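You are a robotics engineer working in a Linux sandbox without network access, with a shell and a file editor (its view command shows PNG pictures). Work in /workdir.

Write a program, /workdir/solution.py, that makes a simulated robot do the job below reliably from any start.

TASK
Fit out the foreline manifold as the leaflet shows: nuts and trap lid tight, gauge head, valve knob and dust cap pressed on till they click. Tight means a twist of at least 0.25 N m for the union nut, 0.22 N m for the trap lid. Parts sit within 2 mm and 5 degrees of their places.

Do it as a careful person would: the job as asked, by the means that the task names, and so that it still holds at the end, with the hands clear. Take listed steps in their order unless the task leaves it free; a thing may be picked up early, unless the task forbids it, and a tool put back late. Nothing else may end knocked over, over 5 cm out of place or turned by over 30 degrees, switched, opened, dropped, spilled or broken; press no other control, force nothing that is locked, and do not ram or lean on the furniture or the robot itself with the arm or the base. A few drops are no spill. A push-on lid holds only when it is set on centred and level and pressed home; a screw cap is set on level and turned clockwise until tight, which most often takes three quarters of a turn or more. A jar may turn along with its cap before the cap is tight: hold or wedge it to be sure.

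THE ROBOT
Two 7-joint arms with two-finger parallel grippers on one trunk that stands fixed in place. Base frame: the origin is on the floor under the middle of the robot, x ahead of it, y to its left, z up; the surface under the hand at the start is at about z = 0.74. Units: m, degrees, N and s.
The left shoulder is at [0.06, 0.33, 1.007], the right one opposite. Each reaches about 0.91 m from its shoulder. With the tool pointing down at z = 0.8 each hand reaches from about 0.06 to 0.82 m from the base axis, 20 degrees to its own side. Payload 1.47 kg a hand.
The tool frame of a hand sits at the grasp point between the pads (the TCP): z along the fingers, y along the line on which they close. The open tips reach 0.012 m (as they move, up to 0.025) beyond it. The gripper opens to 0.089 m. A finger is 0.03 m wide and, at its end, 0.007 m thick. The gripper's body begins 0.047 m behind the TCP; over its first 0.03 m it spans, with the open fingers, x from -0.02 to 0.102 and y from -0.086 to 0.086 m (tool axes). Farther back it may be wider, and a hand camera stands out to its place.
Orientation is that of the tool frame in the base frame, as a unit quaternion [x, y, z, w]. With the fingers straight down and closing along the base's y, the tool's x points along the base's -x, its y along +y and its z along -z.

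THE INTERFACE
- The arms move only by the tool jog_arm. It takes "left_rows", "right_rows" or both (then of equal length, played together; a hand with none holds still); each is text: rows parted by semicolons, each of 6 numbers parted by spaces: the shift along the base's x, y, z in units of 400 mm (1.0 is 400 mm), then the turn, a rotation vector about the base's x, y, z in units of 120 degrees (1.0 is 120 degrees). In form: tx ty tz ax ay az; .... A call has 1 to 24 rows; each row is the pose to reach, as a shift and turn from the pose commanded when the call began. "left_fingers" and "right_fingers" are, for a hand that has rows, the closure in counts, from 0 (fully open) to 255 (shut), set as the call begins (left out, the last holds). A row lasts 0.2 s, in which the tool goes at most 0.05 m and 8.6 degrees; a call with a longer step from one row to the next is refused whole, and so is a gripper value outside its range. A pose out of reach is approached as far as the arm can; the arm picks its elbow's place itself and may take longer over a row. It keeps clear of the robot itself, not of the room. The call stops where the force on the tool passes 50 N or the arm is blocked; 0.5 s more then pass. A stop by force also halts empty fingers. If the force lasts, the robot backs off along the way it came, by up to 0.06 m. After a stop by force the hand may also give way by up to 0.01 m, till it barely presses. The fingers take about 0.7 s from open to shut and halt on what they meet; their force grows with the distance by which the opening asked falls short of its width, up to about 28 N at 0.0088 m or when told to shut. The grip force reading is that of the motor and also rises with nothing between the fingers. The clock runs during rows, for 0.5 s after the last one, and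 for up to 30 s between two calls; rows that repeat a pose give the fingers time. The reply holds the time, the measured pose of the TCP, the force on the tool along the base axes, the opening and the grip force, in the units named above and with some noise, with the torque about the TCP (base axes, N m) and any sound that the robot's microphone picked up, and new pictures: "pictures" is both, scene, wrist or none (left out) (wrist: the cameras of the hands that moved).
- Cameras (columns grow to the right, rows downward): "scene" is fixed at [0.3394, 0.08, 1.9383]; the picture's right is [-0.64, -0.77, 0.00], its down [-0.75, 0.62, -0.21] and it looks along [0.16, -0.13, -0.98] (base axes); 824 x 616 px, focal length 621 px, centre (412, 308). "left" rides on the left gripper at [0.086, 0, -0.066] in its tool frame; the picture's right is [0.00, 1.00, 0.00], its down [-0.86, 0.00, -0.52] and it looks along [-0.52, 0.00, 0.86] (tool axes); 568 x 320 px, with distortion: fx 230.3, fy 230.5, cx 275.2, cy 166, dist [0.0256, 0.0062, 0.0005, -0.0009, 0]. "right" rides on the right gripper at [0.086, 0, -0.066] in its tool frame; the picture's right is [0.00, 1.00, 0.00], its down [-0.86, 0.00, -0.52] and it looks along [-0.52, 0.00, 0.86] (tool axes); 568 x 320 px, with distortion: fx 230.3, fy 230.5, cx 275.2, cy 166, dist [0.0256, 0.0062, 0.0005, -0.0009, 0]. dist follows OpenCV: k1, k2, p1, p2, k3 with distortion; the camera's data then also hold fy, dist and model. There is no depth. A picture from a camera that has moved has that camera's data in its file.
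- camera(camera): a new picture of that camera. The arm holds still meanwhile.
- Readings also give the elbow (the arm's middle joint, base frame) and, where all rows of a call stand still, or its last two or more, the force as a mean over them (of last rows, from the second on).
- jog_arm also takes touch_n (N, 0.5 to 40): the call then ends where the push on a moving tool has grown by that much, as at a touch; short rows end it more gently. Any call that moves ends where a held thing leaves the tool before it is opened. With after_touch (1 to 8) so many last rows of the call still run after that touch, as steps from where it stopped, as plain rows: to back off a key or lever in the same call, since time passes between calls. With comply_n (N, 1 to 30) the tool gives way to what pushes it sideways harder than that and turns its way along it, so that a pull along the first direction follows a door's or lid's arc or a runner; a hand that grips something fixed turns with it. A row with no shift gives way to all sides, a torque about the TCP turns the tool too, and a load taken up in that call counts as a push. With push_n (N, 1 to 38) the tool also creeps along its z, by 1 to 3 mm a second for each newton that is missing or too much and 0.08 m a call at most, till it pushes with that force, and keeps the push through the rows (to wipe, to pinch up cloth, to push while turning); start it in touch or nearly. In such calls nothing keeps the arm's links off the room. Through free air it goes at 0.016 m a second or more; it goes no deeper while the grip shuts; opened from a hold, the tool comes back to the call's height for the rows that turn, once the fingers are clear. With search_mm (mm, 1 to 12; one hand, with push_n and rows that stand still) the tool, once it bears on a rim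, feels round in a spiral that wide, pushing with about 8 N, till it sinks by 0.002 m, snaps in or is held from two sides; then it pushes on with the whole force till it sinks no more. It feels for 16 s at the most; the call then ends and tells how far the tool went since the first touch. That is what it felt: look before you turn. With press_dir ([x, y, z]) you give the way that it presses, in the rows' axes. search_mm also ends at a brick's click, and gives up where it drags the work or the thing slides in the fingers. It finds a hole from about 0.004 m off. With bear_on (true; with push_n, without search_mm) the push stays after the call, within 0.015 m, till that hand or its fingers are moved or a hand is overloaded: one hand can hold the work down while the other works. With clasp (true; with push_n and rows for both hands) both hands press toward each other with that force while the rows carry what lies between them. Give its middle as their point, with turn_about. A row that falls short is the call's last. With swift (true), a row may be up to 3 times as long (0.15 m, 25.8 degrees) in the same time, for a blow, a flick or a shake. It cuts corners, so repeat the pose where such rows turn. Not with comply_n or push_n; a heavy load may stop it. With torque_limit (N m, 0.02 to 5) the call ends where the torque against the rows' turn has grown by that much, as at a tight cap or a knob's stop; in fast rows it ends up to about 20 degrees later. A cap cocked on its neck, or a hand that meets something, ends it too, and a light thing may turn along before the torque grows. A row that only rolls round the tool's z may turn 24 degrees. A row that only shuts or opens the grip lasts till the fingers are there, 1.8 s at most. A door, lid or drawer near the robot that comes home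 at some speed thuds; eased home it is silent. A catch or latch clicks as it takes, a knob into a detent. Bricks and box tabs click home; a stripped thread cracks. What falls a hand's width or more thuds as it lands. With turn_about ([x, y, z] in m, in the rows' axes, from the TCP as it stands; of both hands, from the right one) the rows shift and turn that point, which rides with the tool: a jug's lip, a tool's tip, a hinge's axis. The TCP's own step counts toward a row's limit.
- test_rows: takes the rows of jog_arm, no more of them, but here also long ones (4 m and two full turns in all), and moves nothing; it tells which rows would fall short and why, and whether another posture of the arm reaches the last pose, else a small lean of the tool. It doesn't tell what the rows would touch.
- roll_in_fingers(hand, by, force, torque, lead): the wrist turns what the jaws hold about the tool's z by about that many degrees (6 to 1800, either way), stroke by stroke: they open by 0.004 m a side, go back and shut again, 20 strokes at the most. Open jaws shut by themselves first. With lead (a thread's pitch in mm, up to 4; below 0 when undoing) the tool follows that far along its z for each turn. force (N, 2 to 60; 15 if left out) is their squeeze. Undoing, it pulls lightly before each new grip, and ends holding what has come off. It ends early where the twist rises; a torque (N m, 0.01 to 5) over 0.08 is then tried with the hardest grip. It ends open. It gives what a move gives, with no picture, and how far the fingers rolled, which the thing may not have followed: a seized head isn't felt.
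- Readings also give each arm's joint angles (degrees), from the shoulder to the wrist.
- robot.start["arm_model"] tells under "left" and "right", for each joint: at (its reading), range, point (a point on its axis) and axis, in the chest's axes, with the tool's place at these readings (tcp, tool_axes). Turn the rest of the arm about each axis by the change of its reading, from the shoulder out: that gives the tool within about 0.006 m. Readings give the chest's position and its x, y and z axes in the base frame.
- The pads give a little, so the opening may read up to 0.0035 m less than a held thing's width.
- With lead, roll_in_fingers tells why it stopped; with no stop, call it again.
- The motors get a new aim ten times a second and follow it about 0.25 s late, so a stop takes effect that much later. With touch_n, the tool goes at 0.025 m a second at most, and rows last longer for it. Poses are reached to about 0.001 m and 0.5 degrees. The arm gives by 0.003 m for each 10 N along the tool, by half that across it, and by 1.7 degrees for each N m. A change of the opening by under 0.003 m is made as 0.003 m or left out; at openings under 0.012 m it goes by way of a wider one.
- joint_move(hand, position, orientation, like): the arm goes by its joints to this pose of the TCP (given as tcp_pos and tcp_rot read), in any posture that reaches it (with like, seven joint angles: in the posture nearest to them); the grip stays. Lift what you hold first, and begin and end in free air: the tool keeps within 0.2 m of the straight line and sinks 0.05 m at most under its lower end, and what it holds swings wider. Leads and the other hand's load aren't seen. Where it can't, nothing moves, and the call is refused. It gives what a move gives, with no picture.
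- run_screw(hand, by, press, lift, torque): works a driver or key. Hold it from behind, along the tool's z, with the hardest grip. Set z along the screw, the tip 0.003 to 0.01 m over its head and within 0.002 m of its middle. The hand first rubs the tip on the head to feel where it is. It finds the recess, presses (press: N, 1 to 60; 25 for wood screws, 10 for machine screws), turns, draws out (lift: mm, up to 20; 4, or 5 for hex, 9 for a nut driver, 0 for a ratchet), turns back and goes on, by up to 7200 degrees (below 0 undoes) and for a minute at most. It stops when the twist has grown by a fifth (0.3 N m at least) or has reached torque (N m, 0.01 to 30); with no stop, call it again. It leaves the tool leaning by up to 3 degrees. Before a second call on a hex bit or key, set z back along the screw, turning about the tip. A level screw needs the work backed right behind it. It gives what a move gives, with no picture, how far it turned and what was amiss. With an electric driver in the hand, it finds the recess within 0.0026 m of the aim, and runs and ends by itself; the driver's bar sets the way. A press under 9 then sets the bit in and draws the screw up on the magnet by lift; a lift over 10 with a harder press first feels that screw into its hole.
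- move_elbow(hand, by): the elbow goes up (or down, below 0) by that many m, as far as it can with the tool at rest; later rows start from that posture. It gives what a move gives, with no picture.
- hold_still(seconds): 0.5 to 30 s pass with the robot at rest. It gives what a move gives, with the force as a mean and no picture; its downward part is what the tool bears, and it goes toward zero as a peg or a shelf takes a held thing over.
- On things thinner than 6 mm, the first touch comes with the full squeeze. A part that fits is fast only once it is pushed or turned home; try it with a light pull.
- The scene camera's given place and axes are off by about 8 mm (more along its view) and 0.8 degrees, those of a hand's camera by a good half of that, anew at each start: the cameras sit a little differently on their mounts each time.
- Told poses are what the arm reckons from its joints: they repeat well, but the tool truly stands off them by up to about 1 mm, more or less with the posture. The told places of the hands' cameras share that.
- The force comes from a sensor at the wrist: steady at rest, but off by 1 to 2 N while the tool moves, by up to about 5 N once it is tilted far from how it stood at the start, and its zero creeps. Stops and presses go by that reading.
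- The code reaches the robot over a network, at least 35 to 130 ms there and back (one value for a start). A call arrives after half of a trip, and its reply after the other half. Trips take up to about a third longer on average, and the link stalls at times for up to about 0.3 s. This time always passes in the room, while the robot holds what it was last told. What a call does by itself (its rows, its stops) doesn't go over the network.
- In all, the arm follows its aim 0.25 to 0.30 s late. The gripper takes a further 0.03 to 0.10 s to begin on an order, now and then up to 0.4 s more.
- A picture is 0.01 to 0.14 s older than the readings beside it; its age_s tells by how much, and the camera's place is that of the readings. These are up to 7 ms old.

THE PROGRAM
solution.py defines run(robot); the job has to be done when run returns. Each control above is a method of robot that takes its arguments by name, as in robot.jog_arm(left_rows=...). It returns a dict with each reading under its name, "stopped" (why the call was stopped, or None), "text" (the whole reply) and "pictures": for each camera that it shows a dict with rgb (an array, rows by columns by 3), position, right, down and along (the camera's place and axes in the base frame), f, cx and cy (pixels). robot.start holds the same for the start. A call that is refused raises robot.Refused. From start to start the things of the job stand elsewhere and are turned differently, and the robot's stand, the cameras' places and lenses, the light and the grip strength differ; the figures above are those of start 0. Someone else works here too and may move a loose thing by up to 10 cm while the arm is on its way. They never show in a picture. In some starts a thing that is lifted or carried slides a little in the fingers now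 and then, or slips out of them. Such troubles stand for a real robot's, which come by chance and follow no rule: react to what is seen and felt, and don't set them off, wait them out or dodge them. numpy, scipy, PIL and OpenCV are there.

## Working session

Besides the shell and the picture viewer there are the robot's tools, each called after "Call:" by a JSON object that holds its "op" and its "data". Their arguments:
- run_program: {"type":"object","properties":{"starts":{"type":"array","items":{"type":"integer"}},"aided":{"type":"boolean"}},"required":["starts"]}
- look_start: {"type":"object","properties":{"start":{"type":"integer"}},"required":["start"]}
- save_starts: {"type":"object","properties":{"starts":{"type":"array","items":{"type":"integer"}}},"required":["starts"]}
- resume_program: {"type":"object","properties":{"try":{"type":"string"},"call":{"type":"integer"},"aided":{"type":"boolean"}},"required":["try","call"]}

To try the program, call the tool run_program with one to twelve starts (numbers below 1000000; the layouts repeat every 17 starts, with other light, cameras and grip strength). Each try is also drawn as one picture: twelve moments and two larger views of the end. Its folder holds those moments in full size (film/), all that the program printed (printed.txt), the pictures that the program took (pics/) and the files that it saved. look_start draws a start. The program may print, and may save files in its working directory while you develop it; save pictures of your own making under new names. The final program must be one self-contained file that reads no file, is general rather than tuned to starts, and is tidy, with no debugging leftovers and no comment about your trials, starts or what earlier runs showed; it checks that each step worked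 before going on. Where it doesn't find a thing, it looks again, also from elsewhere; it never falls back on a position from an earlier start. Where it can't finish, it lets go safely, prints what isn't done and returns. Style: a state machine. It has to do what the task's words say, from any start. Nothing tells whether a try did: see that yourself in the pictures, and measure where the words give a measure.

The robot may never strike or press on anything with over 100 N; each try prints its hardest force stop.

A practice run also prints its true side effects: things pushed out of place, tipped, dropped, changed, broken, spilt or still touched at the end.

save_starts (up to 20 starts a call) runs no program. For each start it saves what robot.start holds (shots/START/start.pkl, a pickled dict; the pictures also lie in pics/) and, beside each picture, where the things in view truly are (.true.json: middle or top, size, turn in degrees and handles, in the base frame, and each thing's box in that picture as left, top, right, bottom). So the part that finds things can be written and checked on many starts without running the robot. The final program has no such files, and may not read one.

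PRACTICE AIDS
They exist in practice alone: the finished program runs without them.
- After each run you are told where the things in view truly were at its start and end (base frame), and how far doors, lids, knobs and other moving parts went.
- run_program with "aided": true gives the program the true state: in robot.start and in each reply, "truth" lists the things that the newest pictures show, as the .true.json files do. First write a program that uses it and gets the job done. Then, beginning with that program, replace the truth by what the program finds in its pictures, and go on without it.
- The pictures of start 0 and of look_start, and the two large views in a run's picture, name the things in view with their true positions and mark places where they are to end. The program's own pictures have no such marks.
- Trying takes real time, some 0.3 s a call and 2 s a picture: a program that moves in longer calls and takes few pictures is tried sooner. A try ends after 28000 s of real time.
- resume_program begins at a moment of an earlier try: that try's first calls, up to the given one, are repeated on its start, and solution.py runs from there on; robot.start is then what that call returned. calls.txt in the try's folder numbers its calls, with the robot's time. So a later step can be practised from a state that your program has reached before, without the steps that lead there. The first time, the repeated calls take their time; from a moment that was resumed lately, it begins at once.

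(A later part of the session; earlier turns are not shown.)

```bash
cd /workdir/dev && cat src/a_head.py src/b_shapes.py
```

```text
"""Fits out the foreline manifold in the order of its leaflet.

Every part is a solid of revolution. One model of each serves to find it in a
picture, to measure it on the bench, in the fingers or on its port, and to keep
the hand clear of it. A state machine takes the parts one at a time.
Lengths are in metres and angles in degrees unless a comment says otherwise.
"""
import itertools
from contextlib import suppress
from dataclasses import dataclass, field, replace
from functools import cached_property, lru_cache

import cv2
import numpy as np
from scipy import ndimage
from scipy.optimize import least_squares
from scipy.spatial import ConvexHull
from scipy.spatial.transform import Rotation

MM = 0.001
UP = np.array([0.0, 0.0, 1.0])
BENCH = 0.74


def unit(v):
    v = np.asarray(v, float)
    return v / np.maximum(np.linalg.norm(v, axis=-1, keepdims=True), 1e-12)


def heading(angle):
    return np.array([np.cos(np.radians(angle)), np.sin(np.radians(angle))])


def bearing(v):
    return float(np.degrees(np.arctan2(v[1], v[0])))


def wrap(angle):
    return (angle + 180.0) % 360.0 - 180.0


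def apart(a, b):
    """Level distance between two points."""
    return float(np.hypot(a[0] - b[0], a[1] - b[1]))


# ---------------------------------------------------------------- shapes

# Each finish has two shades: that of faces which look up, and that of the others.
# A shade is a lightness, a warmth and a greenness against the bench top.
FINISHES = {
    "steel": ((0.26, 0.11, 0.01), (-0.25, 0.03, 0.00)),
    "rim": ((0.08, 0.08, 0.00), (-0.47, 0.02, 0.00)),
    "white": ((0.19, 0.20, 0.03), (-0.15, 0.19, 0.03)),
    "slate": ((-0.50, 0.03, 0.00), (-0.75, 0.00, 0.00)),
    "black": ((-0.70, 0.00, 0.00), (-0.78, 0.00, 0.00)),
    "brass": ((0.06, 1.13, 0.43), (-0.32, 1.22, 0.33)),
    "orange": ((-0.19, 1.74, -0.08), (-0.55, 1.13, -0.30)),
    "red": ((-0.24, 1.44, -0.99), (-0.61, 0.81, -0.59)),
    "green": ((-0.30, -0.16, 0.77), (-0.68, -0.11, 0.46)),
    "blue": ((-0.16, -1.50, -0.16), (-0.66, -0.71, -0.21)),
}
SHADES = np.array(list(FINISHES.values())).reshape(-1, 3)


class Shape:
    """A solid of revolution, given by its outline of (radius, height, finish) in mm.

    The outline runs outward along the bottom, up the side and inward over the
    top. Each finish is that of the face which begins at its corner. The centre
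    is the height of its centre of mass, if that is not the solid's own.
    """
    CELL = 0.25 * MM

    def __init__(self, outline, centre=None):
        self.corners = np.array([c[:2] for c in outline], float) * MM
        self.finishes = [c[2] for c in outline]
        self.runs = np.roll(self.corners, -1, 0) - self.corners
        self.normals = unit(self.runs[:, ::-1] * [1, -1])
        self.radius, self.height = self.corners.max(0)
        self.wall = self.corners[self.corners[:, 0] > 0.85 * self.radius, 1].max()
        self.real = self.corners[:, 0] + np.roll(self.corners[:, 0], -1) > 0
        cells = np.round(self.corners / self.CELL).astype(np.int32)
        self.solid = np.zeros(cells.max(0)[::-1] + 3, np.uint8)
        cv2.fillPoly(self.solid, [cells + [0, 1]], 1)
        self.solid = cv2.erode(self.solid, np.ones((3, 3), np.uint8))
        weight = self.solid @ np.arange(self.solid.shape[1])
        self.centre = centre * MM if centre else np.average(np.arange(len(weight)), weights=weight) * self.CELL

    @cached_property
    def rests(self):
        """The leans, other than upright, at which it can lie on a level top."""
        both = np.concatenate([self.corners, self.corners * [-1, 1]]) - [0, self.centre]
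        hull, leans = both[ConvexHull(both).vertices], []
        for corner, run in zip(hull, np.roll(hull, -1, 0) - hull):
            length = np.linalg.norm(run)
            if length > 0.01 and -2 * MM < -corner @ run / length < length:
                leans.append(round(bearing(run)) % 360)
        return sorted(lean for lean in leans if 0 < lean <= 180)

    def falls_to(self, lean):
        """The lean at which it comes to rest when it is let go on the bench at another."""
        cos, sin = heading(lean)
        radius, height = self.corners[(self.corners @ [sin, -cos]).argmax()]
        sense = 1 if (self.centre - height) * sin > radius * cos else -1
        return min([0, *self.rests], key=lambda rest: abs(rest - lean) + 360 * ((rest - lean) * sense < -3))

    def radius_at(self, heights):
        """Its greatest radius within 2 mm of each of these heights."""
        radii = (self.solid * np.arange(self.solid.shape[1])).max(1) * self.CELL
        radii = ndimage.maximum_filter1d(np.pad(radii, 10), 17)
        return np.interp(heights / self.CELL + 11, np.arange(len(radii)), radii)

    def hides(self, points, eye):
        """Which points (in the shape's frame) it hides from the eye."""
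        rays = unit(eye - points)
        nearest = ((UP * self.height / 2 - points) * rays).sum(1)
        span = np.hypot(self.radius, self.height / 2)
        steps = np.maximum(nearest[:, None] + np.arange(-span, span, 0.7 * MM), 0.6 * MM)
        way = points[:, None] + rays[:, None] * steps[..., None]
        col = np.round(np.hypot(way[..., 0], way[..., 1]) / self.CELL).astype(int)
        row = np.round(way[..., 2] / self.CELL).astype(int) + 1
        rows, cols = self.solid.shape
        return self.solid[row.clip(0, rows - 1), col.clip(0, cols - 1)].any(1)

    @staticmethod
    def _swept(section, turn):
        return np.stack([section[..., 0] * np.cos(turn), section[..., 0] * np.sin(turn),
                         section[..., 1] + 0 * turn], -1)

    def faces(self, eye, step, up):
        """Points on the faces that the eye sees, with their shades and apparent areas."""
        points, areas, finishes, upward = [], [], [], []
        for i in np.flatnonzero(self.real):
            length = np.linalg.norm(self.runs[i])
            bands = max(1, round(length / step))
            for band in range(bands):
                at = self.corners[i] + self.runs[i] * (band + 0.5) / bands
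                count = max(3, round(2 * np.pi * at[0] / step))
                turn = (np.arange(count) + 0.5 * band) * 2 * np.pi / count
                ring = self._swept(at, turn)
                facing = (self._swept(self.normals[i], turn) * unit(eye - ring)).sum(1)
                points.append(ring)
                areas.append(facing * length / bands * 2 * np.pi * at[0] / count)
                finishes += [list(FINISHES).index(self.finishes[i])] * count
                upward.append(self._swept(self.normals[i], turn) @ up > 0.5)
        points, areas = np.concatenate(points), np.concatenate(areas)
        shades = 2 * np.array(finishes) + ~np.concatenate(upward)
        keep = np.flatnonzero(areas > 0)
        keep = keep[~self.hides(points[keep], eye)]
        return points[keep], shades[keep], areas[keep]

    def edges(self, eye, step):
        """Points and directions of the creases and outlines that the eye sees."""
        points, tangents = [], []
        for i, corner in enumerate(self.corners):
            if corner[0] > 0:
                count = max(10, round(2 * np.pi * corner[0] / step))
                turn = np.arange(count) * 2 * np.pi / count
                ring = self._swept(corner, turn)
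                before, after = ((self._swept(self.normals[k], turn) * (eye - ring)).sum(1) > 0
                                 for k in (i - 1, i))
                sharp = (self.normals[i - 1] @ self.normals[i] < 0.3
                         or self.finishes[i - 1] != self.finishes[i])
                keep = (before != after) | (before & after & sharp)
                points.append(ring[keep])
                tangents.append(np.stack([-np.sin(turn), np.cos(turn), 0 * turn], 1)[keep])
            if self.runs[i, 1] > 3 * MM and corner[0] < np.hypot(eye[0], eye[1]):
                count = max(1, round(self.runs[i, 1] / step))
                wall = corner + np.outer((np.arange(count) + 0.5) / count, self.runs[i])
                graze = np.arccos(corner[0] / np.hypot(eye[0], eye[1]))
                for side in (-graze, graze):
                    points.append(self._swept(wall, np.arctan2(eye[1], eye[0]) + side))
                    tangents.append(np.tile(UP, (count, 1)))
        points, tangents = np.concatenate(points), np.concatenate(tangents)
        keep = ~self.hides(points, eye)
        return points[keep], tangents[keep]


def centring_ring(bore, spigot, outside):
    turns = np.radians(np.linspace(-110, 110, 7))
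    rubber = [(outside - 3 + 3 * np.cos(t), 5.5 + 3 * np.sin(t), "black") for t in turns]
    return Shape([(bore, 0, "rim"), (spigot, 0, "rim")] + rubber[:-1]
                 + [rubber[-1][:2] + ("rim",), (spigot, 10.6, "rim"), (bore, 10.6, "rim")])


def fitting(finish, *upper):
    return Shape([(0, 3, finish), (13.5, 3, finish), (13.5, 0, finish), (19.8, 0, finish),
                  (19.8, 5.5, finish)] + list(upper))


SHAPES = {
    "drying cartridge": Shape([(0, 0, "orange"), (19.3, 0, "orange"), (19.3, 28.5, "orange"),
                               (6.4, 28.5, "orange"), (6.4, 46.3, "steel"), (0, 46.3, "steel")]),
    "small ring": centring_ring(10.4, 12.8, 17.4),
    "large ring": centring_ring(17.2, 19.5, 24.2),
    "gauge tube": fitting("steel", (11.9, 5.5, "steel"), (11.9, 40.5, "steel"), (7.5, 40.5, "black"),
                          (7.5, 51.3, "black"), (0, 51.3, "black")),
    "valve housing": fitting("brass", (11.9, 5.5, "brass"), (11.9, 35.5, "brass"),
                             (3.9, 35.5, "brass"), (3.9, 45.7, "steel"), (0, 45.7, "steel")),
    "blanking stopper": fitting("black", (9.8, 5.5, "black"), (9.8, 31, "black"), (0, 31, "black")),
    "hose nozzle": fitting("white", (11.9, 5.5, "white"), (11.9, 29, "white"), (6.7, 29, "white"),
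                           (6.7, 51, "white"), (4.2, 51, "slate"), (0, 51, "slate")),
    "union nut": Shape([(22.5, 0, "blue"), (25.9, 0, "blue"), (25.9, 24, "blue"), (14, 24, "blue"),
                        (14, 19, "blue"), (22.5, 19, "blue")]),
    "trap lid": Shape([(0, 21, "steel"), (25.5, 21, "steel"), (25.5, 0, "steel"), (28.8, 0, "steel"),
                       (28.8, 25.5, "steel"), (16.9, 25.5, "steel"), (16.9, 40.3, "steel"),
                       (0, 40.3, "steel")], centre=26),
    "gauge head": Shape([(0, 12, "black"), (8.5, 12, "black"), (8.5, 0, "green"), (19.6, 0, "green"),
                         (19.6, 36, "green"), (14.7, 36, "black"), (3.2, 36, "white"),
                         (0, 36, "white")]),
    "valve knob": Shape([(0, 10, "black"), (4.5, 10, "black"), (4.5, 0, "slate"), (17, 0, "slate"),
                         (17, 15, "slate"), (0, 15, "slate")]),
    "dust cap": Shape([(0, 20, "red"), (7.5, 20, "red"), (7.5, 0, "red"), (10.3, 0, "red"),
                       (10.3, 22.6, "red"), (0, 22.6, "red")]),
    "port": Shape([(0, 0, "steel"), (21.3, 0, "steel"), (21.3, 14.5, "steel"), (13.4, 14.5, "black"),
                   (13.4, 1, "black"), (0, 1, "black")]),
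    "trap": Shape([(0, 0, "steel"), (24.3, 0, "steel"), (24.3, 34, "steel"), (20.5, 34, "steel"),
                   (20.5, 1, "steel"), (0, 1, "steel")]),
}


@dataclass(eq=False)
class Body:
    """A shape at a place: the middle of its bottom, and the way that its top points."""
    kind: str
    base: np.ndarray
    axis: np.ndarray = field(default_factory=UP.copy)

    @property
    def shape(self):
        return SHAPES[self.kind]

    @property
    def frame(self):
        across = unit(np.cross([0.36, 0.48, 0.8], self.axis))
        return np.column_stack([across, np.cross(self.axis, across), self.axis])

    @property
    def middle(self):
        return self.base + self.axis * self.shape.height / 2

    @property
    def lean(self):
        return float(np.degrees(np.arccos(np.clip(self.axis[2], -1, 1))))

    @property
    def upright(self):
        return self.lean < 45

    @property
    def lying(self):
        return 45 <= self.lean < 170

    @property
    def top(self):
        return self.base[2] + self.extent(UP)

    @property
    def foot(self):
        """The point under its middle, at the level of its lowest point."""
        return np.append(self.middle[:2], self.base[2] - self.extent(-UP))

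    @property
    def spread(self):
        """How far it reaches from its middle, seen from above."""
        return float(np.hypot(self.shape.radius, self.shape.height / 2 * np.hypot(*self.axis[:2])))

    def extent(self, way):
        """How far it reaches from the middle of its bottom along a direction."""
        along = float(self.axis @ way)
        return float((self.shape.corners @ [np.sqrt(max(0.0, 1 - along ** 2)), along]).max())

    def breadth(self, way):
        return self.extent(way) + self.extent(-way)

    def local(self, points):
        return (points - self.base) @ self.frame

    def moved(self, shift, turn=(0, 0, 0)):
        """A copy, shifted and turned (in radians) about its middle."""
        axis = Rotation.from_rotvec(turn).apply(self.axis)
        return Body(self.kind, self.middle + shift - axis * self.shape.height / 2, axis)

    def hides(self, points, eye):
        return self.shape.hides(self.local(points), self.local(eye))

    def faces(self, eye, step):
        points, shades, areas = self.shape.faces(self.local(eye), step, UP @ self.frame)
        return points @ self.frame.T + self.base, shades, areas

    def edges(self, eye, step):
        points, tangents = self.shape.edges(self.local(eye), step)
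        return points @ self.frame.T + self.base, tangents @ self.frame.T


def resting(kind, spot, lean=0.0, toward=0.0):
    """A part that rests on a spot with its top leaning toward a bearing."""
    height, across = heading(lean)
    body = Body(kind, np.zeros(3), np.append(across * heading(toward), height))
    return body.moved(spot - body.foot)


def settled(body):
    """A part as it comes to rest on the bench when it is let go like this."""
    return resting(body.kind, np.append(body.middle[:2], BENCH), body.shape.falls_to(body.lean),
                   bearing(body.axis))


@dataclass
class Block:
    """A box between two corners, given in a frame of its own."""
    origin: np.ndarray
    axes: np.ndarray
    low: tuple
    high: tuple

    def hides(self, points, eye):
        start, rays = (eye - self.origin) @ self.axes, (points - eye) @ self.axes
        enter, leave = 0.0, 1.0
        for k in range(3):
            rate = 1 / np.where(np.abs(rays[..., k]) < 1e-9, 1e-9, rays[..., k])
            one, other = (self.low[k] - start[k]) * rate, (self.high[k] - start[k]) * rate
            enter = np.maximum(enter, np.minimum(one, other))
            leave = np.minimum(leave, np.maximum(one, other))
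        return enter < leave

    def skin(self, step):
        """Points all over its surface."""
        lines = [np.linspace(a, b, int((b - a) / step) + 2) for a, b in zip(self.low, self.high)]
        grid = np.stack(np.meshgrid(*lines), -1).reshape(-1, 3)
        outer = ((grid == self.low) | (grid == self.high)).any(1)
        return grid[outer] @ self.axes.T + self.origin


def box_round(body, margin=2 * MM):
    wide = body.shape.radius + margin
    return Block(body.base, body.frame, (-wide, -wide, -margin), (wide, wide, body.shape.height + margin))


def box_between(one, other, half):
    along = unit(other - one)
    return Block(one, Body("port", one, along).frame, (-half, -half, -half),
                 (half, half, np.linalg.norm(other - one) + half))


def tip_reach(opening):
    """How far the finger tips reach beyond the TCP: the fingers swing on 55 mm links."""
    return float(np.sqrt(0.055 ** 2 - (opening / 2 - 0.009) ** 2) - 0.030)


def finger_blocks(position, axes, opening, margin=0.0):
    pad, tip, blocks = opening / 2, tip_reach(opening), []
    for wide, thick, near, far in ((0.015, 0.008, 0.0, 0.014), (0.015, 0.015, 0.012, 0.044),
                                   (0.018, 0.033, 0.042, 0.062), (0.020, 0.042, 0.059, 0.110)):
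        for inner, outer in ((pad, pad + thick), (-pad - thick, -pad)):
            blocks.append(Block(position, axes, (-wide - margin, inner - margin, tip - far),
                                (wide + margin, outer + margin, tip - near + margin)))
    return blocks


@lru_cache(maxsize=None)
def hand_skin(opening):
    """Points on the fingers, the gripper's body, its camera and the wrist, in the tool's frame."""
    here = np.zeros(3), np.eye(3)
    rest = [Block(*here, (-0.038, -0.056, -0.170), (0.038, 0.056, -0.078)),
            Block(*here, (0.060, -0.024, -0.077), (0.102, 0.024, -0.047)),
            Block(*here, (0.030, -0.024, -0.125), (0.120, 0.024, -0.077)),
            Block(*here, (-0.055, -0.055, -0.280), (0.055, 0.055, -0.170))]
    return np.concatenate([block.skin(7 * MM) for block in finger_blocks(*here, opening)]
                          + [block.skin(14 * MM) for block in rest])
```

```bash
cd /workdir/dev && cat src/c_view.py src/d_find.py
```

```text
# ---------------------------------------------------------------- pictures

class View:
    """One picture with its camera and the parts of the robot that screen its view.

    The correction is a shift and a turn (in radians) in the camera's own axes. The clarity falls
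    below 1 with the glare in the picture, which washes out the edges of pale things.
    """

    def __init__(self, picture, correction=None, screens=()):
        self.rgb = np.asarray(picture["rgb"], np.float32)
        self.size = np.array(self.rgb.shape[1::-1])
        self.told_eye = np.array(picture["position"], float)
        axes = np.column_stack([picture["right"], picture["down"], picture["along"]])
        self.told_axes = Rotation.from_matrix(axes).as_matrix()
        self.focal = np.array([picture["f"], picture.get("fy", picture["f"])], float)
        self.centre = np.array([picture["cx"], picture["cy"]], float) - 0.5
        self.dist = np.array(picture.get("dist", np.zeros(5)), float)
        self.screens = list(screens)
        self.clarity = 1 - 0.75 * float((self.rgb.max(2) > 250).mean())
        self.correct(np.zeros(6) if correction is None else correction)

    def correct(self, correction):
        self.eye = self.told_eye + self.told_axes @ correction[:3]
        self.axes = self.told_axes @ Rotation.from_rotvec(correction[3:]).as_matrix()

    def project(self, points):
        seen = (np.asarray(points) - self.eye) @ self.axes
        depth = np.maximum(seen[..., 2], 1e-3)
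        x, y = seen[..., 0] / depth, seen[..., 1] / depth
        k1, k2, p1, p2, k3 = self.dist
        r2 = np.minimum(x * x + y * y, 9.0)
        gain = 1 + r2 * (k1 + r2 * (k2 + r2 * k3))
        bent = [x * gain + 2 * p1 * x * y + p2 * (r2 + 2 * x * x),
                y * gain + p1 * (r2 + 2 * y * y) + 2 * p2 * x * y]
        return np.stack(bent, -1) * self.focal + self.centre

    def on_level(self, pixels, height):
        """Where the rays through these pixels meet a level plane."""
        lens = np.array([[self.focal[0], 0, self.centre[0]], [0, self.focal[1], self.centre[1]], [0, 0, 1]])
        flat = cv2.undistortPoints(pixels.reshape(-1, 1, 2).astype(float), lens, self.dist)[:, 0]
        rays = np.column_stack([flat, np.ones(len(flat))]) @ self.axes.T
        far = (self.eye[2] - height) / np.maximum(-rays[:, 2:], 0.02)
        return (self.eye + rays * far).reshape(*pixels.shape[:-1], 3)

    def inside(self, pixels, margin=2):
        return ((pixels >= margin) & (pixels <= self.size - 1 - margin)).all(-1)

    def pixel_size(self, point):
        return float(np.linalg.norm(point - self.eye) / self.focal[0])

    def sees(self, points, others=()):
        seen = self.inside(self.project(points))
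        for other in [*self.screens, *others]:
            if len(points):
                seen &= ~other.hides(points, self.eye)
        return seen

    def sample(self, pixels, image=None):
        pixels = np.clip(pixels, -9, 9999).astype(np.float32)
        return cv2.remap(self.rgb if image is None else image, pixels[..., 0], pixels[..., 1],
                         cv2.INTER_LINEAR, borderMode=cv2.BORDER_REPLICATE)

    def cells(self, points):
        """The rows and columns of points in a map that has a border of one pixel round the picture."""
        pixels = np.round(self.project(points)).clip(-1, self.size).astype(int) + 1
        return pixels[..., 1], pixels[..., 0]

    @cached_property
    def crests(self):
        """For each of eight directions: a map of how much the picture shows an edge that runs that way."""
        smooth = cv2.GaussianBlur(self.rgb, (0, 0), 0.9)
        down, right = np.gradient(smooth, axis=(0, 1)) / (smooth.mean(2, keepdims=True) + 60)
        maps = []
        for cos, sin in map(heading, np.arange(8) * 22.5):
            contrast = np.linalg.norm(down * cos - right * sin, axis=2)
            strength = contrast / (contrast + 0.08)
            maps.append(np.pad(strength - cv2.GaussianBlur(strength, (0, 0), 3.0), 1))
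        return np.array(maps)

    def match_edges(self, body, shifts, mask=None):
        """How well a body's edges lie on the picture's at many shifts."""
        points, tangents = body.edges(self.eye, 2 * MM)
        run = self.project(points + tangents * MM) - self.project(points)
        ways = np.round(np.degrees(np.arctan2(run[:, 1], run[:, 0])) / 22.5).astype(int) % 8
        cells = self.cells(points + shifts[:, None])
        return (self.crests[(ways, *cells)] * (1 if mask is None else mask[cells])).mean(1)


class Outline:
    """The edges of a body in a view, with the picture's contrast across each of them."""
    STEP = 0.25

    def __init__(self, view, body, others, reach):
        points, tangents = body.edges(view.eye, max(1.5 * view.pixel_size(body.middle), 0.9 * MM))
        keep = view.sees(points, others) & (points[:, 2] > BENCH - MM)
        self.view, self.points = view, points[keep]
        self.share = keep.mean()
        if keep.sum() < 12:
            self.share = 0.0
            return
        self.pixels = view.project(self.points)
        along = unit(view.project(self.points + tangents[keep] * 0.1 * MM) - self.pixels)
        self.normals = along[:, ::-1] * [1, -1]
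        count = int((reach + 1.5) / self.STEP)
        self.offsets = np.arange(-count, count + 1) * self.STEP
        across = self.pixels[:, None] + self.normals[:, None] * self.offsets[:, None]
        colours = sum(view.sample(across + along[:, None] * k) for k in (-0.8, 0, 0.8)) / 3
        slope = ndimage.gaussian_filter1d(colours, 0.6 / self.STEP, axis=1, order=1) / self.STEP
        level = ndimage.gaussian_filter1d(colours.mean(2), 1.5 / self.STEP, axis=1) + 60
        contrast = np.linalg.norm(slope, axis=2) / level
        self.strength = contrast / (contrast + 0.12)
        self.contrast = contrast

    def motion(self, shifts):
        """How far each edge point moves across its edge, in pixels, for shifts of the points."""
        return ((self.view.project(self.points + shifts) - self.pixels) * self.normals).sum(-1)

    def support(self, offsets):
        index = np.round((offsets - self.offsets[0]) / self.STEP).astype(int)
        return self.strength[np.arange(len(self.points)), index.clip(0, len(self.offsets) - 1)]

    def peaks(self, window):
        """For each point: the offset of the picture's edge next to it, and that edge's strength."""
        c = self.contrast
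        crest = np.zeros(c.shape, bool)
        crest[:, 1:-1] = (c[:, 1:-1] >= c[:, :-2]) & (c[:, 1:-1] > c[:, 2:])
        worth = crest * self.strength * np.exp(-0.5 * (self.offsets / window) ** 2)
        rows, best = np.arange(len(c)), worth.argmax(1).clip(1, c.shape[1] - 2)
        low, top, high = (c[rows, best + k] for k in (-1, 0, 1))
        fine = 0.5 * (low - high) / np.minimum(low - 2 * top + high, -1e-9)
        return (self.offsets[best] + fine.clip(-1, 1) * self.STEP,
                self.strength[rows, best] * crest[rows, best])


LEVEL, RISE, TIP, SPIN = np.split(np.eye(6), [2, 3, 5])


def fit_edges(view, body, freedoms, search=0.0, others=()):
    """Moves a body until its edges lie on the picture's; returns it with the quality of the fit.

    Each row of freedoms is a shift and a turn by which the body may well be off.
    The first two are also searched through, as far as `search`.
    """
    pixel = view.pixel_size(body.middle)
    if search:
        outline = Outline(view, body, others, 1.5 * search / pixel)
        if outline.share < 0.15:
            return body, 0.0
        ways = unit(freedoms[:2, :3])
        rates = np.array([outline.motion(way * 0.1 * MM) / (0.1 * MM) for way in ways])
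        line = np.arange(-search, search + 1e-9, max(0.5 * pixel, search / 25))
        grid = np.array([p for p in itertools.product(line, line) if np.hypot(*p) <= search])
        body = body.moved(grid[outline.support(grid @ rates).mean(1).argmax()] @ ways)
    start, amounts = body, np.zeros(len(freedoms))
    for window in (1.5, 1.2, 0.9, 0.9):
        outline = Outline(view, body, others, 3.0)
        if outline.share < 0.15:
            return body, 0.0
        offsets, strengths = outline.peaks(window)
        arms = outline.points - body.middle
        rates = np.column_stack([outline.motion(0.01 * (f[:3] + np.cross(f[3:], arms))) / 0.01
                                 for f in freedoms])
        step = np.zeros(len(freedoms))
        for _ in range(4):
            misses = (offsets - rates @ step) / (0.6 * window)
            weights = strengths ** 2 / (1 + misses ** 2) ** 2
            step = np.linalg.solve(rates.T @ (rates * weights[:, None]) + np.eye(len(step)),
                                   rates.T @ (weights * offsets) - amounts)
        amounts += step
        change = amounts @ freedoms
        body = start.moved(change[:3], change[3:])
    return body, float(np.mean(strengths * (np.abs(offsets - rates @ step) < 0.9)))


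# ---------------------------------------------------------------- the manifold and its leaflet

PORTS = {"trap": 0.162, "gauge": 0.080, "vent": 0.0, "spare": -0.080, "pump": -0.160}
SMALL_PORTS = ("gauge", "vent", "spare", "pump")
DECK = 0.035
RIM = DECK + SHAPES["port"].height


def level_axes(angle):
    return Rotation.from_euler("z", angle, degrees=True).as_matrix()


def disc_grid(middle, radius, step):
    line = np.arange(-round(radius / step), round(radius / step) + 1) * step
    grid = np.stack(np.meshgrid(line, line, [0.0]), -1).reshape(-1, 3)
    return middle + grid[np.linalg.norm(grid, axis=1) <= radius + 1e-9]


def circle(radius, count):
    return np.array([[*heading(a), 0.0] for a in np.arange(count) * 360 / count]) * radius


@dataclass
class Manifold:
    """Its frame stands on the bench under the vent port, with y toward the trap."""
    origin: np.ndarray
    angle: float

    def at(self, x, y, z):
        return self.origin + level_axes(self.angle) @ [x, y, z]

    def from_edge(self, points):
        """How far places are within the edges of the bench that it is bolted to, or of its part of that bench."""
        local = ((points - self.origin) @ level_axes(self.angle))[..., :2]
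        return np.minimum(local - (-0.245, -0.45), (0.35, 0.56) - local).min(-1)

    def socket(self, port):
        return Body("trap" if port == "trap" else "port", self.at(0, PORTS[port], DECK))

    def blocks(self):
        frame = self.origin, level_axes(self.angle)
        return [Block(*frame, (-0.030, -0.192, 0), (0.030, 0.194, DECK + MM)),
                Block(*frame, (-0.020, -0.215, 0), (0.020, 0.217, 0.007))]


def find_manifold(view, near=None):
    """Finds the row of four dark bores in bright rims; returns it with the contrast of its bores."""
    step = 2.5 * MM
    if near is None:
        middle, span, angles, unseen = (0.55, 0.0), (0.4, 0.95), np.arange(-21, 22, 1.5), 0.0
    else:
        middle, span, angles, unseen = near.origin, (0.08, 0.3), [near.angle], 0.4
    xs, ys = (middle[k] + np.arange(-span[k], span[k], step) for k in (0, 1))
    plane = np.stack(np.meshgrid(xs, ys, [BENCH + RIM], indexing="ij"), -1)[:, :, 0]
    light, seen = view.sample(view.project(plane)).mean(2) + 15, view.sees(plane)
    if not seen.any():
        return near, 0.0
    radius = np.hypot(*np.mgrid[-9:10, -9:10]) * step
    inner, outer = (ring / ring.sum() for ring in (radius < 0.011, np.abs(radius - 0.0175) < 0.002))
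    rim = cv2.filter2D(np.log(np.minimum(light, np.median(light[seen]))), -1, outer)
    bore = np.where(ndimage.minimum_filter(seen, 11), rim - np.log(cv2.filter2D(light, -1, inner)), unseen)
    too_far = near is not None and np.linalg.norm(plane - near.origin - UP * RIM, axis=2) > 0.039
    best, manifold = 0.0, near
    for angle in angles:
        dx, dy = heading(angle + 90) / step
        row = [cv2.warpAffine(bore, np.float32([[1, 0, -y * dy], [0, 1, -y * dx]]), bore.shape[::-1])
               for y in [PORTS[port] for port in SMALL_PORTS] + [PORTS["pump"] - 0.08]]
        score = np.tensordot([0.45, 0.25, 0.2, 0.1], np.sort(row[:4], 0), 1)
        score -= 0.7 * np.maximum(row[4] - 0.4, 0) + 9 * too_far
        at = np.unravel_index(score.argmax(), score.shape)
        if score[at] > best:
            best, manifold = float(score[at]), Manifold(plane[at] - UP * RIM, float(angle))
    return manifold, best


@dataclass
class Leaflet:
    """Its frame stands at the middle of its foot, with x pointing behind it."""
    origin: np.ndarray
    angle: float
    HALF, LENGTH, LEAN = 0.21, 0.30, 30.0

    @property
    def axes(self):
        return Rotation.from_euler("yz", [self.LEAN, self.angle], degrees=True).as_matrix()

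    def blocks(self):
        wide = self.HALF + 0.006
        return [Block(self.origin, self.axes, (-0.006, -wide, -0.006), (0.01, wide, self.LENGTH + 0.01)),
                Block(self.origin, level_axes(self.angle), (-0.004, -wide, 0), (0.4, wide, 0.01))]


def find_leaflet(views, manifold):
    """Finds the warm white sheet behind the manifold by its foot and its sides."""
    foot = [(0, y, 0, 0, 0, 1) for y in np.linspace(-0.2, 0.2, 21)]
    sides = [(0, -s * Leaflet.HALF, z, 0, s, 0) for s in (1, -1) for z in np.linspace(0.01, 0.15, 8)]
    border, inward = np.split(np.array(foot + sides), 2, 1)
    warmth = []
    for view in views:
        tone = np.log(cv2.GaussianBlur(view.rgb, (0, 0), 1.0) + 10)
        warmth.append(tone[..., 0] - tone[..., 2] + 0.3 * tone.mean(2))
    best = Leaflet(manifold.at(0.18, 0, 0), manifold.angle)
    for span, step, turns in ((0.16, 0.005, np.arange(-15, 16, 1.5)), (0.006, 0.002, [-1, 0, 1])):
        places, found = disc_grid(best.origin, span, step), []
        places = places[np.abs((places - manifold.origin) @ level_axes(manifold.angle)[:, 0] - 0.18) < 0.07]
        for angle in np.add(best.angle, turns):
            axes, score = Leaflet(best.origin, angle).axes, 0.0
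            for view, image in zip(views, warmth):
                paper, bench = (places[:, None] + (border + inward * k) @ axes.T for k in (0.005, -0.007))
                inner, outer = view.project(paper), view.project(bench)
                contrast = np.tanh((view.sample(inner, image) - view.sample(outer, image)) / 0.16)
                score = score + (contrast * view.inside(inner)).mean(1)
            found.append((score.max(), Leaflet(places[score.argmax()], float(angle))))
        best = max(found, key=lambda pair: pair[0])[1]
    return best


# ---------------------------------------------------------------- finding loose parts by their colours

USUAL_MATCH = {"drying cartridge": 0.92, "small ring": 0.84, "large ring": 0.84, "gauge tube": 0.72,
               "valve housing": 0.89, "blanking stopper": 0.94, "hose nozzle": 0.74, "union nut": 0.91,
               "trap lid": 0.76, "gauge head": 0.91, "valve knob": 0.95, "dust cap": 0.94}
SHINY = ("gauge tube", "hose nozzle", "trap lid")
REVERSIBLE = ("small ring", "large ring")
CLOSE_PIXEL = 1.3 * MM


def tones(rgb, bench):
    """Lightness, warmth and greenness against the bench's own colour."""
    red, green, blue = np.moveaxis((rgb + 5) / (bench + 5) - 1, -1, 0)
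    return np.stack([(red + green + blue) / 3, 2 * (red - blue), 3 * green - 1.5 * (red + blue)], -1)


def pattern(body, eye):
    """Points on a body and on the bench round it, with their expected tones and apparent areas."""
    step = (body.shape.radius + 10 * MM) / 8
    points, shades, areas = body.faces(eye, step)
    floor = disc_grid(body.foot, body.spread + 14 * MM, 1.3 * step)
    floor = floor[~body.hides(floor, eye)]
    if body.lying:
        gap = np.linalg.norm((floor[:, None] - points)[..., :2], axis=2).min(1) / MM - 1
    else:
        gap = (np.hypot(*(floor - body.middle)[:, :2].T) - body.spread) / MM
    out, wall = np.maximum(gap, 0), (body.shape.wall if body.upright else body.shape.radius) / MM
    shadow = np.where(gap < -4, -0.72, -0.55) * wall / (wall + 6 + 2 * out + 0.6 * out ** 2)
    return (np.concatenate([points, floor]), np.concatenate([SHADES[shades], np.outer(shadow, [1, 0, 0])]),
            np.concatenate([areas, (1.3 * step) ** 2 * unit(eye - floor)[:, 2]]), len(points))


@lru_cache(maxsize=None)
def resting_pattern(kind, lean, toward, elevation):
    """The pattern of a part that rests on the origin, as seen from that high over the x axis."""
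    across, height = heading(elevation)
    return pattern(resting(kind, np.zeros(3), lean, toward), np.array([across, 0, height]) * 0.3)


@dataclass(eq=False)
class Sighting:
    """A part as a picture showed it. Its colours and its edges each match it from 0 to 1."""
    body: Body
    colours: float
    edges: float
    share: float
    expected: bool = False
    edge_length: float = 1.0

    @property
    def worth(self):
        return self.colours + 0.4 * self.edges

    @property
    def evidence(self):
        """Tells poses of one part apart: each edge that shows speaks for a pose, each other one against it."""
        return self.colours + 0.5 * (self.edges - 0.2) * self.edge_length

    @property
    def convincing(self):
        if self.expected:
            return (self.share > 0.3 and max(self.colours, self.edges - 0.05) > 0.5
                    and self.edges > (0.2 if self.body.kind in SHINY else 0.28))
        return (self.share > 0.5 and self.worth > (0.85 if self.body.upright else 0.8)
                and self.edges > (0.25 if self.colours > 0.9 else 0.33))


def touching(one, other):
    return apart(one.middle, other.middle) < 0.85 * sum(
        min(body.spread, body.shape.radius) for body in (one, other))


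def alike(one, other):
    return one.kind == other.kind and apart(one.middle, other.middle) < 0.015 and one.axis @ other.axis > 0.9


class Bench:
    """A view of the bench: which pixels show it, and their tones against its bare top."""

    def __init__(self, view, manifold, blocks):
        self.view, self.manifold, self.blocks, size = view, manifold, blocks, tuple(view.size)
        small = cv2.resize(view.rgb, tuple(view.size // 2), interpolation=cv2.INTER_AREA)
        pixels = np.stack(np.meshgrid(*(np.arange(n) * 2 + 0.5 for n in view.size // 2)), -1)
        floor = view.on_level(pixels, BENCH)
        shown = np.linalg.norm(floor - view.eye, axis=2) < 4 * MM * view.focal[0]
        for block in [*view.screens, *blocks]:
            shown[shown] = ~block.hides(floor[shown], view.eye)
        bare = shown & (manifold.from_edge(floor) > 0)
        top = np.median(small[bare], 0) if bare.any() else np.full(3, 150.0)
        blur = 0.005 * view.focal[0] / (view.eye[2] - BENCH)
        for spread in (0.28, 0.2, 0.16):
            like = bare * np.exp(-(tones(small, top) ** 2).sum(2) / spread ** 2)
            sums = cv2.resize(np.dstack([small * like[..., None], like]), tuple(view.size // 8),
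                              interpolation=cv2.INTER_AREA)
            sums = cv2.resize(cv2.GaussianBlur(sums, (0, 0), blur), small.shape[1::-1])
            top = (sums[..., :3] + 0.01 * top) / (sums[..., 3:] + 0.01)
        shown = cv2.resize(shown.astype(np.uint8), size, interpolation=cv2.INTER_NEAREST)
        self.shown = np.pad(shown, 1)
        self.tones = np.pad(tones(cv2.GaussianBlur(view.rgb, (0, 0), 0.55), cv2.resize(top, size)),
                            ((1, 1), (1, 1), (0, 0))).astype(np.float32)

    def match(self, points, expected, areas, count):
        """How much of what shows at these points the expected tones explain, and the share on show."""
        cells = self.view.cells(points)
        weights, seen = self.shown[cells] * areas, self.tones[cells]
        share = weights[..., :count].sum(-1) / areas[:count].sum()
        both = (np.einsum("...k,...k", seen, expected) * weights).sum(-1)
        model = weights @ (expected ** 2).sum(1) + 1e-12
        picture = ((np.einsum("...k,...k", seen, seen) + 0.003) * weights).sum(-1) + 1e-12
        gain = (both / model).clip(0.7, 1.35)
        return (2 * gain * both - gain ** 2 * model) / picture * np.minimum(1, 0.25 + share), share

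    def match_resting(self, kind, places, lean=0, toward=0):
        """The match of a part at many places; its top leans by `toward` from the way to the camera."""
        sight = self.view.eye - places - UP * SHAPES[kind].height / 2
        across = np.hypot(sight[:, 0], sight[:, 1])
        elevations = np.round(np.degrees(np.arctan2(sight[:, 2], across)) / 8) * 8
        way = sight * [1, 1, 0] / np.maximum(across, 1e-6)[:, None]
        frames = np.stack([way, np.cross(UP, way), np.broadcast_to(UP, way.shape)], 1)
        colours = np.zeros(len(places))
        for elevation in np.unique(elevations):
            some = elevations == elevation
            points, *rest = resting_pattern(kind, lean, toward, elevation)
            colours[some] = self.match(places[some, None] + points @ frames[some], *rest)[0]
        return colours / USUAL_MATCH[kind]

    def share_shown(self, body):
        return float(self.match(*pattern(body, self.view.eye))[1])

    def likeness(self, body, colours):
        """Shiny parts mirror the hand when it is near, so their colours then count for less."""
        near = self.view.pixel_size(body.middle) < CLOSE_PIXEL
        return 0.52 + 0.48 * np.maximum(colours, 0) if near and body.kind in SHINY else colours

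    def odd_places(self, places):
        """Those of the places over which something else than the bench shows."""
        odd = (self.shown > 0) & ((np.linalg.norm(self.tones, axis=2) > 0.22) | (self.tones[..., 0] > 0.09))
        probes = np.concatenate([circle(r, 6) + UP * z for r, z in ((0.005, 0.02), (0.014, 0.008))])
        rim = self.view.cells(places[:, None] + circle(0.05, 12))
        return places[(odd[self.view.cells(places[:, None] + probes)].sum(1) >= 5) & (odd[rim].sum(1) < 9)]

    def strike_out(self, body):
        pixels = self.view.project(body.edges(self.view.eye, 3 * MM)[0]) + 1
        mask = np.zeros(self.shown.shape, np.uint8)
        cv2.fillConvexPoly(mask, cv2.convexHull(np.round(pixels).astype(np.int32)), 1)
        self.shown[cv2.dilate(mask, np.ones((5, 5), np.uint8)) > 0] = 0

    def poses_near(self, guesses):
        """The likeliest ways, upright or not, in which a part rests near some rough guesses."""
        if not guesses:
            return []
        kind, place, poses = guesses[0].kind, guesses[0].foot, []
        shifts = disc_grid(0, 0.05, 1.5 * MM)
        shifts = shifts[np.min([np.linalg.norm(place + shifts - body.foot, axis=1) for body in guesses], 0) < 0.02]
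        for lean in [0, *SHAPES[kind].rests]:
            found = []
            for turn in range(0, 360, 10) if lean % 180 else [0]:
                body = resting(kind, place, lean, turn + bearing(self.view.eye - place))
                edges = self.view.match_edges(body, shifts, self.shown)
                best = np.argsort(edges)[-25:]
                colours = self.match_resting(kind, place + shifts[best], lean, turn)
                scores = 2.5 * edges[best] + self.likeness(body, colours)
                found.append((scores.max(), body.moved(shifts[best[scores.argmax()]])))
            peaks = [entry for k, entry in enumerate(found)
                     if all(entry[0] >= found[(k + side) % len(found)][0] for side in (-2, -1, 1, 2))]
            poses += [body for _, body in sorted(peaks, key=lambda entry: -entry[0])[:3]]
        return poses

    def sighting(self, body, found=(), expected=False):
        """What the picture makes of a part that is thought to rest about there."""
        others = [s.body for s in found if apart(s.body.base, body.base) < 0.09]
        others += [block for block in self.blocks if block.hides(disc_grid(body.foot, 0.04, 0.02),
                                                                 self.view.eye).any()]
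        freedoms = np.concatenate([LEVEL * 2 * MM, SPIN * 0.1 * body.lying])
        body, edges = max((fit_edges(self.view, body.moved(0, UP * turn), freedoms,
                                     (7 if expected else 4) * MM, others)
                           for turn in ((-0.07, 0, 0.07) if body.lying else [0])), key=lambda fit: fit[1])
        edges /= self.view.clarity if expected and body.kind in SHINY else 1
        colours, share = self.match(*pattern(body, self.view.eye))
        length = len(body.edges(self.view.eye, MM)[0]) * MM / (2 * np.pi * body.shape.radius)
        return Sighting(body, float(self.likeness(body, colours / USUAL_MATCH[body.kind])), edges,
                        float(share), expected, length)

    def guesses(self, places, kind, lean):
        """The likeliest ways in which a part rests on these places at a lean, each with its likeness."""
        turns = range(0, 360, 20) if lean % 180 else [0]
        colours, found = np.array([self.match_resting(kind, places, lean, turn) for turn in turns]), []
        while len(found) < (4 if lean else 12) and colours.max() > 0.3:
            way, best = np.unravel_index(colours.argmax(), colours.shape)
            near = disc_grid(places[best], 3 * MM, MM)
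            fine = self.match_resting(kind, near, lean, turns[way])
            body = resting(kind, near[fine.argmax()], lean, turns[way] + bearing(self.view.eye - places[best]))
            found.append((self.likeness(body, fine.max()), body))
            colours[:, np.linalg.norm(places - places[best], axis=1) < 0.025] = 0
        return found

    def parts(self, places, kinds, upset=(), known=()):
        """The parts that rest on these places, the plainest first.

        Only the upset kinds are also sought lying or upside down. The known parts are expected.
        A part that stands close beside a plainer one shows once that is struck out.
        """
        found = []
        self.add_parts(found, places, kinds, upset, known)
        if found:
            gaps = np.min([np.linalg.norm(places - s.body.foot, axis=1) - s.body.spread for s in found], 0)
            self.add_parts(found, places[(gaps > 0.008) & (gaps < 0.055)], kinds, upset, ())
        return found

    def add_parts(self, found, places, kinds, upset, known):
        places = self.odd_places(places)
        tumbled = [kind for kind in kinds if kind in upset and kind not in REVERSIBLE]
        guesses = [(max(s.colours, s.edges), body) for body in known for s in [self.sighting(body, expected=True)]]
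        for kind in kinds if len(places) else ():
            for lean in [0] + SHAPES[kind].rests * (kind in tumbled):
                guesses += self.guesses(places, kind, lean)
        guesses = sorted((guess for guess in guesses if guess[0] > 0.5
                          and not any(touching(guess[1], s.body) for s in found)), key=lambda guess: -guess[0])
        while guesses:
            plainest, first = guesses[0]
            near = [body for score, body in guesses
                    if touching(body, first) and (score > plainest - 0.2 or body in known)]
            expected = {body.kind for body in near if body in known}
            rivals = [self.sighting(body, found, body in known) for body in near if body in known or body.upright]
            for kind in tumbled:
                rivals += [self.sighting(body, found, kind in expected)
                           for body in self.poses_near([body for body in near if body.kind == kind])]
            rivals = [rival for rival in rivals if rival.convincing and not (
                rival.body.lying and self.manifold.from_edge(rival.body.foot) < 0.6 * rival.body.spread)]
            guesses = [guess for guess in guesses if guess[1] not in near]
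            if rivals:
                best = max(rivals, key=lambda rival: rival.worth + 0.04 * rival.expected)
                twins = [rival for rival in rivals if rival.body.kind == best.body.kind]
                found.append(max(twins, key=lambda twin: twin.evidence + 0.02 * any(
                    alike(body, twin.body) for body in known)))
                self.strike_out(found[-1].body)
                guesses = [guess for guess in guesses if not touching(guess[1], found[-1].body)]


class Clutter:
    """Where large foreign things stand: stretches of the bench that pictures have shown only covered.

    The rim of such a stretch is just the thing's shadow.
    """
    STEP, SHADOW, HEIGHT = 6 * MM, 9 * MM, 0.11

    def __init__(self, manifold):
        self.corner = manifold.origin + [-0.23, -0.43, 0]
        self.floor = self.corner + np.moveaxis(np.mgrid[:100, :210, :1][..., 0], 0, -1) * self.STEP
        self.covered = np.zeros(self.floor.shape[:2], bool)
        self.bare, self.gaps = self.covered.copy(), np.ones(self.covered.shape)

    def note(self, bench):
        cells = bench.view.cells(self.floor)
        shown, odd = bench.shown[cells] > 0, np.linalg.norm(bench.tones[cells], axis=-1) > 0.33
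        self.covered |= shown & odd
        self.bare |= shown & ~odd
        large = ndimage.binary_opening(self.covered & ~self.bare, np.ones((12, 12)))
        outside, inside = (ndimage.distance_transform_edt(cells, self.STEP) for cells in (~large, large))
        self.gaps = outside - inside + self.SHADOW if large.any() else np.ones(large.shape)

    def clearance(self, points):
        cells = (points - self.corner)[:, :2].T / self.STEP
        aside = ndimage.map_coordinates(self.gaps, cells, order=1, mode="nearest")
        return np.hypot(np.maximum(aside, 0), np.maximum(points[:, 2] - BENCH - self.HEIGHT, 0)).min()
```

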